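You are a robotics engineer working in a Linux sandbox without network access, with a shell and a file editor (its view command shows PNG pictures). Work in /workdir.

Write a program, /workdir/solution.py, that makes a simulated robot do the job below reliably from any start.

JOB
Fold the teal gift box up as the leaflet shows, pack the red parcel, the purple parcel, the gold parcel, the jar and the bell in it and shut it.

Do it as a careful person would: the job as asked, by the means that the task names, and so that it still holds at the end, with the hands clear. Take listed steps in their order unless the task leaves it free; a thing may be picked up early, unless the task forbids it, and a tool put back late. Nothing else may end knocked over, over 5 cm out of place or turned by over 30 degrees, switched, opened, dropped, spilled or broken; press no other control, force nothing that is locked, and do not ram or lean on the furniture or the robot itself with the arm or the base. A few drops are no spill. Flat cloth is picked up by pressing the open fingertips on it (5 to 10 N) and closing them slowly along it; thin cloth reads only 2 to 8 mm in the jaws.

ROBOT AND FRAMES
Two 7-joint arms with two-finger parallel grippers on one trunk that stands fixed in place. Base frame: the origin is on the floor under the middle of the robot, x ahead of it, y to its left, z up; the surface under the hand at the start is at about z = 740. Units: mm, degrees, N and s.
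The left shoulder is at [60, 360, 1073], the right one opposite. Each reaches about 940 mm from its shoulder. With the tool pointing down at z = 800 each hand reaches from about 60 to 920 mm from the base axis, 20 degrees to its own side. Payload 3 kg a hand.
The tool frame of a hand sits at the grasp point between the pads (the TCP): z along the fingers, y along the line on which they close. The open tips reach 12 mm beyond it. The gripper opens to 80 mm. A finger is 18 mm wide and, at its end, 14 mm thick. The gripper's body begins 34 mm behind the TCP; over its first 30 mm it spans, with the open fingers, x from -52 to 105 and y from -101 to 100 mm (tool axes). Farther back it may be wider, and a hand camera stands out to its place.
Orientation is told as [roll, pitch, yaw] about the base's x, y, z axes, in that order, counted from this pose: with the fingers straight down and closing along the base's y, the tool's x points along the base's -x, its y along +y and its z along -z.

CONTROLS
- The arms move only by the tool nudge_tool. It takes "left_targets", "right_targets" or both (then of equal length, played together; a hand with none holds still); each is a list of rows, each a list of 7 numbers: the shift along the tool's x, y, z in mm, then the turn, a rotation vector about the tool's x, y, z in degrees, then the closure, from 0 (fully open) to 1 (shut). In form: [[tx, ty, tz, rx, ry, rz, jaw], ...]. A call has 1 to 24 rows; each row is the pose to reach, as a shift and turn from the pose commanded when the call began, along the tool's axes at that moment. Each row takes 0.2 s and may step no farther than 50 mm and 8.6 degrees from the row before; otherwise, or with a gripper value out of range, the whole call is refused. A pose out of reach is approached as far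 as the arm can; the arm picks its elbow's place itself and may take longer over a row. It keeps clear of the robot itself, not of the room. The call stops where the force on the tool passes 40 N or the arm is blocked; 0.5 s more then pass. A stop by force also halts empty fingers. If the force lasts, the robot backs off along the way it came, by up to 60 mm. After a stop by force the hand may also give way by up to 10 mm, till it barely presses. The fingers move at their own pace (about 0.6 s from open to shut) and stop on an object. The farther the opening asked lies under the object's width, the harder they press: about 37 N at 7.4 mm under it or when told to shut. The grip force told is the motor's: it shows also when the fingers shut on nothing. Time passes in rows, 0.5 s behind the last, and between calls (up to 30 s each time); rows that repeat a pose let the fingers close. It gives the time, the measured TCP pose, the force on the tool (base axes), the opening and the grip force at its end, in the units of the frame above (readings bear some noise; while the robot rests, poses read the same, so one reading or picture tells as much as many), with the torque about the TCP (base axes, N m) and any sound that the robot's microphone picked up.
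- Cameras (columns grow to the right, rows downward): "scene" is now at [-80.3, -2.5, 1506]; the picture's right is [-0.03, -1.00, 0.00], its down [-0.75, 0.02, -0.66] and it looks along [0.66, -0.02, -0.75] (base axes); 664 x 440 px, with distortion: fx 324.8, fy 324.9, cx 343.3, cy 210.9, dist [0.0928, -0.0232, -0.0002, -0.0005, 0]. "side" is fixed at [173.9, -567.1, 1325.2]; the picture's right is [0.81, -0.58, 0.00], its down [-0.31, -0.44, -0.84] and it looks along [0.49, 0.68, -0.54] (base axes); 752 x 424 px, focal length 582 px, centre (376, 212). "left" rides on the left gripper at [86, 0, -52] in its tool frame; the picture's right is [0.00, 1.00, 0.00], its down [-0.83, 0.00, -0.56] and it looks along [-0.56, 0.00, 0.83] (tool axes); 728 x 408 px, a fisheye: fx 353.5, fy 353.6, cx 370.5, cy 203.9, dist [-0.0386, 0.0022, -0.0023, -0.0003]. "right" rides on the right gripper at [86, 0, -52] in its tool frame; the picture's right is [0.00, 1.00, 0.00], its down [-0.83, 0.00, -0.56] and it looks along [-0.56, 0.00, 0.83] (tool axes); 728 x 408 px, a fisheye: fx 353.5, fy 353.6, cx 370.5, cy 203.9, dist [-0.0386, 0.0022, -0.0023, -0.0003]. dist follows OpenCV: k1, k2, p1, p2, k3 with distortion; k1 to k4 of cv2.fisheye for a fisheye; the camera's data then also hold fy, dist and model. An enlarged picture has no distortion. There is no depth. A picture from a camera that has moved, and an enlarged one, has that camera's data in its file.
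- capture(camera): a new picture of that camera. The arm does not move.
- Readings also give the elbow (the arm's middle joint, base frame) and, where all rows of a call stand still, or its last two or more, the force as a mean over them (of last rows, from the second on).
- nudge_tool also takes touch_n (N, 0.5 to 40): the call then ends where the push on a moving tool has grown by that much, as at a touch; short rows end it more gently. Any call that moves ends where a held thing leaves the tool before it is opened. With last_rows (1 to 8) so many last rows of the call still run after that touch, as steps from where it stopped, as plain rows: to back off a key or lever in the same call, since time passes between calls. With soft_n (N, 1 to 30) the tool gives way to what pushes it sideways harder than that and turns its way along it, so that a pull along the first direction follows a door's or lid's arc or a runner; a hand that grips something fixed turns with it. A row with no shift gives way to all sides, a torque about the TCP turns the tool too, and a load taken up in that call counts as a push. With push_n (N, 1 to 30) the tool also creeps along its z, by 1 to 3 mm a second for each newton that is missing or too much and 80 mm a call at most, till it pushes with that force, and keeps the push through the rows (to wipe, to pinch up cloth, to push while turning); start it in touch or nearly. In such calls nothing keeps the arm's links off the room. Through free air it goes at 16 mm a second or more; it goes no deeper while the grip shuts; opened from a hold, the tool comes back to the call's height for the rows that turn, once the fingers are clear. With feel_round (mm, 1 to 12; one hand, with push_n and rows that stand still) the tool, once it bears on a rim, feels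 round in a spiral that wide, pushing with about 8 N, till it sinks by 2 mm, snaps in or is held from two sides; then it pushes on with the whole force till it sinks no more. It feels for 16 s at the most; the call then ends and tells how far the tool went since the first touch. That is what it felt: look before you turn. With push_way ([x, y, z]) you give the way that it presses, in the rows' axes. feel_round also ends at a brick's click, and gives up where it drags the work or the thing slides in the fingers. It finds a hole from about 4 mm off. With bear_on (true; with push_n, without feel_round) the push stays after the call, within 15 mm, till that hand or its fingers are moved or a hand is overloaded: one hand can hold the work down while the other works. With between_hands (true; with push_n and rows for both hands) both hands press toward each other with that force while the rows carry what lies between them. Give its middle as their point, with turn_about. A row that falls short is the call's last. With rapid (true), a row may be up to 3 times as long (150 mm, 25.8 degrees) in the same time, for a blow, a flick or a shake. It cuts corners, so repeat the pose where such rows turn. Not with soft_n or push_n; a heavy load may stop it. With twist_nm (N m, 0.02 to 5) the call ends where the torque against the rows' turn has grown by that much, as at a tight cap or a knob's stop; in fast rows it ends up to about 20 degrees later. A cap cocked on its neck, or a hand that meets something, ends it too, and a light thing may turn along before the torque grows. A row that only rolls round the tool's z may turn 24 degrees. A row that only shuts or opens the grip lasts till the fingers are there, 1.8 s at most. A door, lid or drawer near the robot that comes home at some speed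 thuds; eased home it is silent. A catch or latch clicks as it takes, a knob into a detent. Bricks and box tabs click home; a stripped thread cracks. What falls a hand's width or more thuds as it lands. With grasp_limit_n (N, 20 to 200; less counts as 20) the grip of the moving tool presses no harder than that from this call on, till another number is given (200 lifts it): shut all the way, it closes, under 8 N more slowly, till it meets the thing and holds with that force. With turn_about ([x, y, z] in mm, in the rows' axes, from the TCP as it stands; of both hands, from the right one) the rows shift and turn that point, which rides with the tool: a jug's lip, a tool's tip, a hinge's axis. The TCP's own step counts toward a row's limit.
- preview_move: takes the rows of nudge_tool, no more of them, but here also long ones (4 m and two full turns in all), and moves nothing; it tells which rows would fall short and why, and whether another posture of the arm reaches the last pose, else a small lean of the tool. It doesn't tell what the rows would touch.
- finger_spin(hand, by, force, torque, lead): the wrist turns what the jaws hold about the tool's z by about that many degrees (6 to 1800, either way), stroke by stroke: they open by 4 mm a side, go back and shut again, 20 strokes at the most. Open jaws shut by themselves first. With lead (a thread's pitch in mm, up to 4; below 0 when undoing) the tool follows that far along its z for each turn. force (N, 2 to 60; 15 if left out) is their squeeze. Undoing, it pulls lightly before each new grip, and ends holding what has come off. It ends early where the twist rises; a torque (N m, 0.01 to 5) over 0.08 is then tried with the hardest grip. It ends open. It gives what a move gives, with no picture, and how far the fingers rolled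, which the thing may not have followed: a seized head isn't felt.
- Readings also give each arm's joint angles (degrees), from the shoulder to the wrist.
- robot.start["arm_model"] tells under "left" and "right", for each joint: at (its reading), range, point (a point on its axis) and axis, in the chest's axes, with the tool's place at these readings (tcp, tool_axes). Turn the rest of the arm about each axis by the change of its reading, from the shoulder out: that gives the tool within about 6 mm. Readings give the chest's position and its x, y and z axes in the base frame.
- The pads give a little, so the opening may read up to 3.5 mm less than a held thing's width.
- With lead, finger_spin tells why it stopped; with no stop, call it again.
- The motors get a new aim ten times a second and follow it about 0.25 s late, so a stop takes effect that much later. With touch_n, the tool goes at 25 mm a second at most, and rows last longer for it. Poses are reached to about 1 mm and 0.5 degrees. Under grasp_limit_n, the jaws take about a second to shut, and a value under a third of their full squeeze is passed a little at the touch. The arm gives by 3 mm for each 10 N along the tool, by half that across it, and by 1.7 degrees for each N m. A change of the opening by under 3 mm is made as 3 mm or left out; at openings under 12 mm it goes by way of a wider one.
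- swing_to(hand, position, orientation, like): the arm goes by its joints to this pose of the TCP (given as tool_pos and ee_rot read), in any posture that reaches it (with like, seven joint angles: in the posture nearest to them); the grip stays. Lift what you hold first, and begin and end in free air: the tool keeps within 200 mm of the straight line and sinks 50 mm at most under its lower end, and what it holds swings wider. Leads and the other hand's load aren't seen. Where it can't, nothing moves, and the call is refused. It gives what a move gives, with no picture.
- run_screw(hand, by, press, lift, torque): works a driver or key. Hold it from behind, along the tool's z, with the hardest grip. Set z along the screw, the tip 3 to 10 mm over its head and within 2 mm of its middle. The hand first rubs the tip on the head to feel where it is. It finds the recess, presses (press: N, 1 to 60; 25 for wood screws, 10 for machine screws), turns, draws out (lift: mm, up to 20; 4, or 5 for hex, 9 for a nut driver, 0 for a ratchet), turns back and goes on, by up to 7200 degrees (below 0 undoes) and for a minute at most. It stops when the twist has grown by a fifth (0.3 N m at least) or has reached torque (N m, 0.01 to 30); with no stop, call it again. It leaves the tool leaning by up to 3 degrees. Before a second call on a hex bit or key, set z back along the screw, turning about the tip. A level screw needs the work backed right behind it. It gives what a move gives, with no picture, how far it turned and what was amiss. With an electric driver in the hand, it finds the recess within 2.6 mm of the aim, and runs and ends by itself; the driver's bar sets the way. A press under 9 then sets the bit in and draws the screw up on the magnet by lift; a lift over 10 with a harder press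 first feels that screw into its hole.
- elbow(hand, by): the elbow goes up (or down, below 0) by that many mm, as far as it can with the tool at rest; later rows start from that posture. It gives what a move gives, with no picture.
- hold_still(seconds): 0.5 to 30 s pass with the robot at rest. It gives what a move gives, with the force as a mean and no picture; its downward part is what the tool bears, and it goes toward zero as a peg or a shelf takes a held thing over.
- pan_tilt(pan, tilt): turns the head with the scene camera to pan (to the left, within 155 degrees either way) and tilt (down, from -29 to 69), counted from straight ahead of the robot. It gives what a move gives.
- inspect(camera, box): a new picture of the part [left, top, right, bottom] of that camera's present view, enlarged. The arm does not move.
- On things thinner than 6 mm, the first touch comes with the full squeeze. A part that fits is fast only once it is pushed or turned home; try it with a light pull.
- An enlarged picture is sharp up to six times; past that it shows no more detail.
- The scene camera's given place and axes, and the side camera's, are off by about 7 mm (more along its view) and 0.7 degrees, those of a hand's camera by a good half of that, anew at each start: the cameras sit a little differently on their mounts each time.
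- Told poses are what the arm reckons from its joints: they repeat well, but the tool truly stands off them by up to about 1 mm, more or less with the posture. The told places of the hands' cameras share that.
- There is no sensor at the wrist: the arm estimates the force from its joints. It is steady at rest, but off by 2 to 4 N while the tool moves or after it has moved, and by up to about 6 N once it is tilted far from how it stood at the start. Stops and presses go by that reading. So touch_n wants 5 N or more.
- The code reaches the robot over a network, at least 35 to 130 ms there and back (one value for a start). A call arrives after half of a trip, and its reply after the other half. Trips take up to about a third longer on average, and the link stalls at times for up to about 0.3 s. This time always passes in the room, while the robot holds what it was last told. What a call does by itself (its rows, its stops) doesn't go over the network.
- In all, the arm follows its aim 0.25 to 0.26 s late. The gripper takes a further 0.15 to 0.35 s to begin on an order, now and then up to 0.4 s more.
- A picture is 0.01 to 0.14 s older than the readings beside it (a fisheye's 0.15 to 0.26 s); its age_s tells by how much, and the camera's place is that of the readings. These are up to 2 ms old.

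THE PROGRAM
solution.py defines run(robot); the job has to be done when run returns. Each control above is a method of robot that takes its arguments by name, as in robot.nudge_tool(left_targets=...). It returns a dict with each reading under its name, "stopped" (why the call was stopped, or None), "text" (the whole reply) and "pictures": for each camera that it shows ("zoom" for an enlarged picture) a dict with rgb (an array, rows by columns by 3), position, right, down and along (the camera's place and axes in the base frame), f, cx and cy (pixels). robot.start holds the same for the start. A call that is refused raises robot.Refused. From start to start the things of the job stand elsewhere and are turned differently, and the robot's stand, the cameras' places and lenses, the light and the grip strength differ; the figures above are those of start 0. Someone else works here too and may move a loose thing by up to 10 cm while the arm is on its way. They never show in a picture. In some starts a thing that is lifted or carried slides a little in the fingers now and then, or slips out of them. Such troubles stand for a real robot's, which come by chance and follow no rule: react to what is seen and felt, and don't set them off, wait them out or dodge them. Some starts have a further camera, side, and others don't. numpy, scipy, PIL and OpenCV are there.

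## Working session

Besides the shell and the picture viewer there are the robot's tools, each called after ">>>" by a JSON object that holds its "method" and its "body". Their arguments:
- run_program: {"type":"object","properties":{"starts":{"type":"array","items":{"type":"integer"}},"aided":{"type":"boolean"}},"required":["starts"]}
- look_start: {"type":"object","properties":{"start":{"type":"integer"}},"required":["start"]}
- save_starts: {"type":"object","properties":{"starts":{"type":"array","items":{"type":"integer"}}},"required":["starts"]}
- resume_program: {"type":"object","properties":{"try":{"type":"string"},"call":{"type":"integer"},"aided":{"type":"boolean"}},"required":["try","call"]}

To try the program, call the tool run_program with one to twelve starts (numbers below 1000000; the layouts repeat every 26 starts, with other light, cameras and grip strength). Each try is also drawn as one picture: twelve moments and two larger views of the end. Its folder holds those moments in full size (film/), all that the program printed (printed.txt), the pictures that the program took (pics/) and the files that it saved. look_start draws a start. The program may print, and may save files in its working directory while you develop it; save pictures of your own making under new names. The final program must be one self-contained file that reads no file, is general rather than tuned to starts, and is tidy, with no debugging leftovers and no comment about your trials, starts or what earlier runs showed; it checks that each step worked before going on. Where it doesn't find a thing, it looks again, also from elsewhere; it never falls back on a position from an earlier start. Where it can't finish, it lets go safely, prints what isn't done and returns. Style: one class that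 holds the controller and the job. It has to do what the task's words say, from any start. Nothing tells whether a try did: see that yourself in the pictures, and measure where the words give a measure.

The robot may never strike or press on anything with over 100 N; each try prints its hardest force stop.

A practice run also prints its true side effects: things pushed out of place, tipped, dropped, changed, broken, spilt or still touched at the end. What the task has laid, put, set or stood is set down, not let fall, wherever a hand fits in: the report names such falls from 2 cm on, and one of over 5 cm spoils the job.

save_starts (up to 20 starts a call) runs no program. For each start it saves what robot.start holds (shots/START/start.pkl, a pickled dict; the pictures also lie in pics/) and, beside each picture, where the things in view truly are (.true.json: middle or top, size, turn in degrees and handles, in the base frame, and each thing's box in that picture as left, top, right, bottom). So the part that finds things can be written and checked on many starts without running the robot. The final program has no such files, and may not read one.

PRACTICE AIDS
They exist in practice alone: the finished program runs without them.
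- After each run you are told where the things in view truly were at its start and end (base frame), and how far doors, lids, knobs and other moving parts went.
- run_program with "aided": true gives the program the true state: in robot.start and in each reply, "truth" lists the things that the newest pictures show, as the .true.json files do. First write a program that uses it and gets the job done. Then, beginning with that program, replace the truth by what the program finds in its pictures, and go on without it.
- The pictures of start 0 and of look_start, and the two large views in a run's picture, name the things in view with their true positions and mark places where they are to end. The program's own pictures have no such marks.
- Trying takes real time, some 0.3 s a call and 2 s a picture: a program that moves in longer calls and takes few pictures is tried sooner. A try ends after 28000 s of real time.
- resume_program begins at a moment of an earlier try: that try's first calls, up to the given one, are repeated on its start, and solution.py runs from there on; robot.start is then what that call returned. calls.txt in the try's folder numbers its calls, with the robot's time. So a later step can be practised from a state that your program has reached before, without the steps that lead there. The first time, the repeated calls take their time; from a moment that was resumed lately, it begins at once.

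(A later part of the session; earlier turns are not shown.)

```bash
cd /workdir && ls && cat solution.py && cat c6.py
```

```text
__pycache__
arm.py
c2.py
c3.py
c4.py
c5.py
c6.py
can.py
fold.py
lib.py
m
mock.py
p
pics
prim.py
q
runs
shots
solution.py
start0
tools
trace.pkl
view
import sys,os; sys.path.insert(0,'/workdir'); os.environ['ROBOT_DEV_LOG']='1'
from c6 import *
def run(robot):
    try: main(C6(robot))
    except Abort: pass
def main(s):
    s.locate(); s.shut(); s.tuck()
from c5 import *
class C6(C5):
    def wingturn(s,sg,b,top=94):
        h=HAND[sg]; G=lambda *a:s.Gw(sg,b,*a)
        s.go(h,*[G(a,0) for a in np.linspace(0,top,13)[1:]]); s.show('turned',[h])
        s.call('hold_still',seconds=3)
    def lid(s,x=485,b=49,rest=53,top=94):
        s.back(x,b0=59); s.flap(59,b)
        s.go('right',s.at((220,0,180),s.T(150,-20),70))
        s.wingpinch(1,b); s.wingturn(1,b); s.go('right',*[s.Gw(1,b,a,0) for a in np.linspace(top,rest,6)[1:]]); s.show('rest')
        s.go('left',s.Gf(b,62,30),s.Gf(b,62,30),s.Gf(b,62,30,60),s.at((-230,150,260),s.T(60,0),70)); s.show('rel')
        s.wingpinch(-1,b); s.wingturn(-1,b)
        G=lambda *a:s.Gw(-1,b,*a)
        s.go('left',G(top-8,0),G(top-16,0),G(top-16,50),G(top-16,50),G(top-16,50,60),s.at((-250,100,280),s.T(20,0),70)); s.show('rel')
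        s.go('right',*[s.Gw(1,*x) for x in ((45,rest,0),(45,rest,30),(45,rest,30),(45,rest,30,70))]); s.show('rel'); s.locate()
    def corner(s,sg,th,a,out=0,lift=0,dl=25,e=9,t0=98):
        """wing's free edge on the outer pad, inner fingertip on the lid"""
        dl=min(dl,170-th); P,t,n=s.lidframe(90,th-90); deep=34.5*sin(a)-1.5*cos(a); k=e*cos(dl)+9*sin(dl)-3
        rho=np.degrees(np.arctan2(k,80)+np.arcsin((deep+1.5)/np.hypot(k,80)))
        R=turn(t,-sg*rho)@turn(U,th-180+dl)@s.T(90); sy=np.sign(R[0,1]*sg)
        p=P(sg*(116.4+34.5*cos(a)+1.5*sin(a)+out),119.3+t0)+n*(deep-lift)
        return s.at(p,R,80,(0,sy*40,12-e))
    def shut(s,b0=39,ul=-30,T0=129,pitch=22):
        RR=turn(U,pitch)@s.T(90); RL=turn(U,-35)@s.T(0,-15); sy=np.sign(RL[1,1])
        stop=lambda out,z=30:s.at((ul+10,-75.5-out,z),RR,80,(8.5*np.sign(RR[1,0]),0,12))
        s.go('right',s.at((150,-130,150),s.T(130,0),80),stop(25,100),stop(15),stop(1)); s.show('stop',['right'])
        def push(th,out=0,b=90):
            b=min(th,b); P,t,n=s.lidframe(b,th-b)
            return s.at(P(ul,246)-n*(1.5+out+max(0,12*sin(55-th))),RL,80,(0,sy*40,12))
        s.go('left',up(push(b0,20),90),push(b0,20),push(b0,5),*[push(a) for a in np.linspace(b0,86,8)]); s.show('86')
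        s.go('left',*[push(a) for a in np.linspace(92,T0+1,8)]); s.show('130')
        s.go('right',stop(12),stop(35,45),s.at((230,-110,110),s.T(100),80),s.at((240,40,170),s.T(90),80)); s.show('off')
        C=s.corner
        s.go('right',C(1,T0,52,45,45),C(1,T0,52,10,25),C(1,T0,52,6,5),C(1,T0,52,6,0)); s.show('corner')
        s.go('left',push(T0,12),up(push(T0,15),40),s.at((-200,70,230),s.T(60,0),80)); s.show('L off')
        s.go('left',C(-1,T0,52,45,45),C(-1,T0,52,10,25),C(-1,T0,52,6,5),C(-1,T0,52,6,0)); s.show('corner'); s.call('capture',camera='scene')
        def both(*a,**k):
            s.move(left=[C(-1,*x) for x in a],right=[C(1,*x) for x in a],**k)
            if abs(s.loc(s.truth['teal gift box']['centre'])[1])>25: s.show('slid'); raise Abort()
        both((T0,52,0),(T0,58,-1),(T0,66,-1.5),(T0,74,-2),(T0,82,-2),(T0+1,89,-2)); s.show('89')
        both(*[(th,89,-2) for th in (133,136,139,142,145,148)],(148,89,4),(148,89,13),(150,89,24),(154,89,24),(157,89,24)); s.show('157')
        s.go('right',C(1,156,89,24,10),C(1,156,89,50,60)); s.show('free'); s.locate()
    def tuck(s,D=26,w=50,T=157,G=268,u=25):
        RL=turn(U,-37)@s.T(-90); sy=np.sign(s.T(180)[1,1]); C=s.corner
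        stop=lambda out,z=42:s.at((u-10,75.7+out,z),RL,80,(8.5*np.sign(-RL[1,0]),0,12))
        def P(th,g,c=0,lift=0,rho=11):
            F=s.lidframe(90,th-90)[0](u,257.5)
            return s.at(F+D*V(0,cos(g),sin(g))+1.5*V(0,sin(g),-cos(g))+V(0,c,lift),turn(U,rho)@s.T(180,-6),w,(0,-sy*w/2,12))
        s.go('right',s.at((150,-40,190),s.T(150,0),w),P(T,T+60,-8,70,6),P(T,T+60,-8,25,6),P(T,T+60,-7,6,6),P(T,T+60,-6,0,6)); s.show('hold')
        s.go('left',C(-1,156,89,24,10),C(-1,156,89,60,60),s.at((-190,130,150),s.T(0,-10),80),stop(70,90),stop(14),stop(1)); s.show('ready')
        def two(*a):
            if s.move(left=[stop(-x[2]*.6) for x in a],right=[P(*x) for x in a],soft=True)['stopped']: two(a[-1])
        two((T,T+60,0,0,7),(T,226,1,0,8),(T,235,2,0,9)); s.show('235')
        two((T,245,3,0,10),(T+.5,255,4)); s.show('255')
        two((T+1,262,5),(T+2,G,5)); s.show('270'); s.look((0,-40,50),160)
        two((162,G,5),(164,G,5)); s.show('164')
        two((166,G,4.5),(167.5,G,4)); s.show('168')
        two((167.5,G,0),(167.5,G,-5,1),(167.5,G,-10,4)); s.show('let')
        s.go('right',P(167.5,G,-12,45)); s.show('up')
        RR=turn(U,20)@s.T(180); H=lambda z:s.at((u,-52,z),RR,0,(0,-sy*10,12))
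        s.go('right',H(100),H(80),H(70),H(62),H(55),H(50),H(46),H(43)); s.show('home')
        s.call('hold_still',seconds=4); s.show('held')
        s.go('right',H(47),H(52),H(90)); s.show('R off')
        s.go('left',stop(8),stop(30,120)); s.show('L off')
        s.call('hold_still',seconds=20); s.show('end'); s.look((0,0,30),200)
```

>>> {"method": "resume_program", "body": {"try": "064_start0", "call": 152, "aided": true}}

```text
start 0: the program ran to its end; ended at 467 s after 28 calls; force stops 0; side effects: none; picture: runs/072_start0/film.png
truly, at the start (base frame, mm): teal gift box middle [568.0, 123.0, 741.0], turned 4.0 degrees; red parcel middle [501.0, -100.0, 757.0], turned 152.0 degrees; teal gift box inside top [568.0, 125.0, 743.0], turned 4.0 degrees; purple parcel middle [614.0, -102.0, 757.0], turned -93.0 degrees; gold parcel middle [708.0, -207.0, 757.0], turned -125.0 degrees; jar middle [551.0, -200.0, 756.0], turned 7.0 degrees; bell middle [725.0, -69.0, 757.0], turned 180.0 degrees; teal gift box right back ear middle [705.0, 229.0, 741.0], turned to 0.0 degrees (shut 90.0, open 0.0); red saddle middle [598.0, -345.0, 760.0], turned -5.0 degrees; teal gift box back wall middle [561.0, 220.0, 741.0], turned to -0.0 degrees (shut 90.0, open 0.0); teal gift box right lid wing middle [688.0, 323.0, 741.0], turned to 0.0 degrees (shut 90.0, open 0.0); teal gift box lid middle [555.0, 311.0, 741.0], turned to 0.0 degrees (shut 90.0, open 0.0); teal gift box right side middle [712.0, 133.0, 741.0], turned to 0.0 degrees (shut 90.0, open 0.0); wooden elephant middle [714.0, -452.0, 791.0], turned -86.0 degrees; red wheel with axle middle [598.0, -470.0, 768.0], turned -69.0 degrees; yellow seat middle [503.0, -345.0, 751.0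], turned 3.0 degrees
truly, at the end (base frame, mm): teal gift box middle [476.0, 194.0, 741.0], turned -89.0 degrees; red parcel middle [480.0, 272.0, 760.0], turned -179.0 degrees; purple parcel middle [480.0, 221.0, 760.0], turned -179.0 degrees; gold parcel middle [481.0, 121.0, 760.0], turned -178.0 degrees; jar middle [455.0, 171.0, 759.0], turned 8.0 degrees; bell middle [507.0, 172.0, 760.0], turned -179.0 degrees; teal gift box wall top middle [405.0, 192.0, 787.0], turned to 85.8 degrees (shut 90.0, open 0.0); teal gift box lid flap middle [398.0, 192.0, 788.0], turned to 24.4 degrees (shut 90.0, open 0.0); teal gift box lid middle [483.0, 194.0, 790.0], turned to 89.8 degrees (shut 90.0, open 0.0); teal gift box inner wall middle [409.0, 192.0, 765.0], turned to 93.3 degrees (shut 90.0, open 0.0); teal gift box front wall middle [402.0, 192.0, 764.0], turned to 89.4 degrees (shut 90.0, open 0.0); teal gift box right front ear middle [407.0, 99.0, 765.0], turned to 89.6 degrees (shut 90.0, open 0.0); teal gift box back wall middle [551.0, 195.0, 764.0], turned to 86.9 degrees (shut 90.0, open 0.0); teal gift box right lid wing middle [482.0, 76.0, 774.0], turned to 87.3 degrees (shut 90.0, open 0.0); teal gift box right side middle [478.0, 72.0, 764.0], turned to 89.0 degrees (shut 90.0, open 0.0); teal gift box right back ear middle [549.0, 99.0, 764.0], turned to 89.3 degrees (shut 90.0, open 0.0)
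truly, parts that move: teal gift box right back ear turns from 90 (shut) to 0 (open) degrees: 0 at the start, 0 to 90.1 on the way, 89.3 at the end; teal gift box back wall turns from 90 (shut) to 0 (open) degrees: -0 at the start, -0 to 90.6 on the way, 86.9 at the end; teal gift box right lid wing turns from 90 (shut) to 0 (open) degrees: 0 at the start, 0 to 93.5 on the way, 87.3 at the end; teal gift box lid turns from 90 (shut) to 0 (open) degrees: 0 at the start, 0 to 91.3 on the way, 89.8 at the end; teal gift box right side turns from 90 (shut) to 0 (open) degrees: 0 at the start, 0 to 89 on the way, 89 at the end; teal gift box left lid wing turns from 90 (shut) to 0 (open) degrees: 51.7 at the start, 51.6 to 95.4 on the way, 86.8 at the end; teal gift box lid flap turns from 90 (shut) to 0 (open) degrees: 59.5 at the start, 4.9 to 117.3 on the way, 24.4 at the end; teal gift box wall top turns from 90 (shut) to 0 (open) degrees: 85.8 at the start, 85.8 to 85.8 on the way, 85.8 at the end
```

```bash
cd /workdir && ./q 260 | sed 's/ j\[[^]]*\]//g'
```

```text
19:53:57
== 072_start0
#1 stop: r [-19.5 -89.2 39.3] F[ 0.1 1.3 -0.7] w79.8 || WT=85.8 FW=89.4 IW=93.3 LS=89.0 RS=89.0 LBE=89.0 LLW=51.7 BW=39.7 LF=59.5 box[481, 192, 741] y-90.0 t0
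#2 86: l [-32.4 61.7 204.8] F[-1.1 0.6 0.8] w80.1 | r [-19.4 -89.2 38.3] F[ 0.8 0.5 -0.9] w79.8 || L=5.8 BW=82.0 box[481, 192, 741] y-90.0 t0
#3 130: l [-32.8 -32. 176.3] F[-0.7 2.9 3.1] w80.1 | r [-19.4 -89.5 38.3] F[ 1.4 -0.6 -0.5] w79.8 || L=39.9 BW=90.6 box[480, 192, 741] y-90.0 t0
#4 off: l [-32.9 -31.8 176.5] F[-0.5 2.4 3.6] w80.1 | r [241.6 40.2 170.2] F[ 1.2 -0.3 -3.3] w79.8 || RLW=51.5 box[479, 192, 741] y-89.0 t0
#5 corner: l [-32.9 -31.9 176.4] F[-0.8 2.5 2.5] w80.1 | r [110.8 7.6 120.9] F[-1.8 3.2 -0.8] w79.8 || L=39.1 RBE=90.1 box[479, 192, 741] y-89.0 t0
#6 L off: l [-198.8 70.2 229.7] F[0. 0.1 0.9] w80.1 | r [111.1 8. 121.1] F[-1.7 2.8 -0.3] w80.1 || L=38.1 box[478, 192, 741] y-89.0 t0
#7 corner: l [-109.5 7.4 119.5] F[-1.5 1.3 2.3] w80.1 | r [111.1 7.7 120.8] F[-1.5 2.5 -2. ] w79.8 || LBE=90.1 box[476, 191, 741] y-90.0 t0
#9 89: l [-85.6 2.9 115.4] F[-3.6 0. 2.5] w80.1 | r [ 87.2 4.2 116.6] F[ 4.2 2.7 -5.5] w80.1 || LLW=95.4 RLW=93.5 box[477, 192, 741] y-89.0 t0
#10 157: l [-109.8 -21. 74.9] F[-0.7 0.2 0.9] w80.1 | r [110.8 -20.7 76.4] F[ 0.1 1.7 -0.9] w79.8 || LLW=86.8 RLW=86.8 L=65.9 box[472, 191, 741] y-89.0 t0
#11 free: l [-109.7 -20.9 74.7] F[-0.7 -0.1 1.8] w80.1 | r [137.1 4.1 132.4] F[-2.3 1.1 -4. ] w79.8 || box[472, 191, 741] y-89.0 t0
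#12 hold: l [-110.8 -9.9 74.5] F[ 0.3 -0.1 0.2] w80.1 | r [ 27.2 -57.8 102.1] F[ 0.9 -1.3 1.6] w49.8 || L=67.1 box[472, 191, 741] y-89.0 t0
#14 ready: l [15. 91. 45.1] F[-0.2 -1.2 0.9] w80.1 | r [ 27.2 -57.3 101.8] F[ 0.7 -1. -1.3] w50.1 || box[472, 191, 741] y-89.0 t0
#15 235: l [15.7 89.4 45.7] F[0.1 1.6 1. ] w80.1 | r [ 27.2 -45.2 96.7] F[ 2. -3.6 -0.2] w50.1 || LF=79.0 box[472, 191, 741] y-89.0 t0
#16 255: l [15.3 89. 46. ] F[0.2 4.4 0.1] w80.1 | r [ 27.3 -36.8 93.4] F[ 0.6 -6.2 0.7] w50.4 || LF=102.7 box[472, 191, 741] y-89.0 t0
#17 270: l [15.4 88.9 46.2] F[-0.6 5.1 0.4] w80.1 | r [ 27.1 -31.5 88.3] F[ 0.2 -7.5 3.4] w50.4 || LF=117.3 L=68.7 box[472, 191, 741] y-89.0 t0
#19 164: l [15.3 88.7 46.4] F[-0.4 5.2 0. ] w80.1 | r [ 26.7 -34.2 79.7] F[-0.3 -3.4 5.7] w50.7 || LF=114.5 L=72.7 RFE=89.6 box[471, 191, 741] y-89.0 t0
#20 168: l [15.3 88.6 46.4] F[-0.5 4.8 0.3] w80.1 | r [ 26.6 -36.8 72.1] F[ 2.5 -2.8 4.1] w51.2 || LF=112.4 L=78.1 box[471, 191, 741] y-89.0 t0
#21 let: l [16.3 95.9 45.5] F[0.2 0.1 1. ] w80.1 | r [ 27.2 -50.3 72.6] F[0.4 3.5 1. ] w51.5 || LF=108.2 box[459, 190, 741] y-89.0 t0
#22 up: l [16.2 96. 45.6] F[0.1 0.2 0.9] w80.1 | r [ 27.5 -53. 112.2] F[ 0.3 0.6 -2.8] w49.8 || LF=64.5 BW=84.0 L=70.3 RBE=89.0 box[461, 191, 741] y-89.0 t0
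#23 home: l [15.9 97.8 46.5] F[-0.4 6. 0.4] w80.1 | r [ 24.4 -48.6 66.9] F[ 3.3 -6.6 16.1] w0.0 || BW=87.0 LF=6.1 L=91.3 box[478, 194, 741] y-88.0 t0
#24 held: l [15.9 97.7 46.5] F[-0.5 5.9 0.5] w80.1 | r [ 24.3 -48.6 66.8] F[ 2.8 -6.2 15.9] w0.0 || LF=4.9 box[478, 194, 741] y-88.0 t0
#25 R off: l [15.9 96. 45.6] F[0.2 1.5 1. ] w80.1 | r [ 26.8 -46.8 104.6] F[ 2.6 0.3 -1.6] w0.0 || LF=23.6 L=89.8 LBE=89.3 box[476, 194, 741] y-89.0 t0
#26 L off: l [ 15.7 119.8 124. ] F[-0. -0.8 2.1] w80.1 | r [ 26.4 -46.9 104.9] F[ 2. 0.3 -1.4] w0.0 || LF=24.4 box[476, 194, 741] y-89.0 t0
#27 end: l [ 15.9 119.9 123.6] F[ 0.2 -0.6 2.4] w80.1 | r [ 26.4 -46.9 104.9] F[ 2.1 0.3 -1.5] w0.0 || box[476, 194, 741] y-89.0 t0
```

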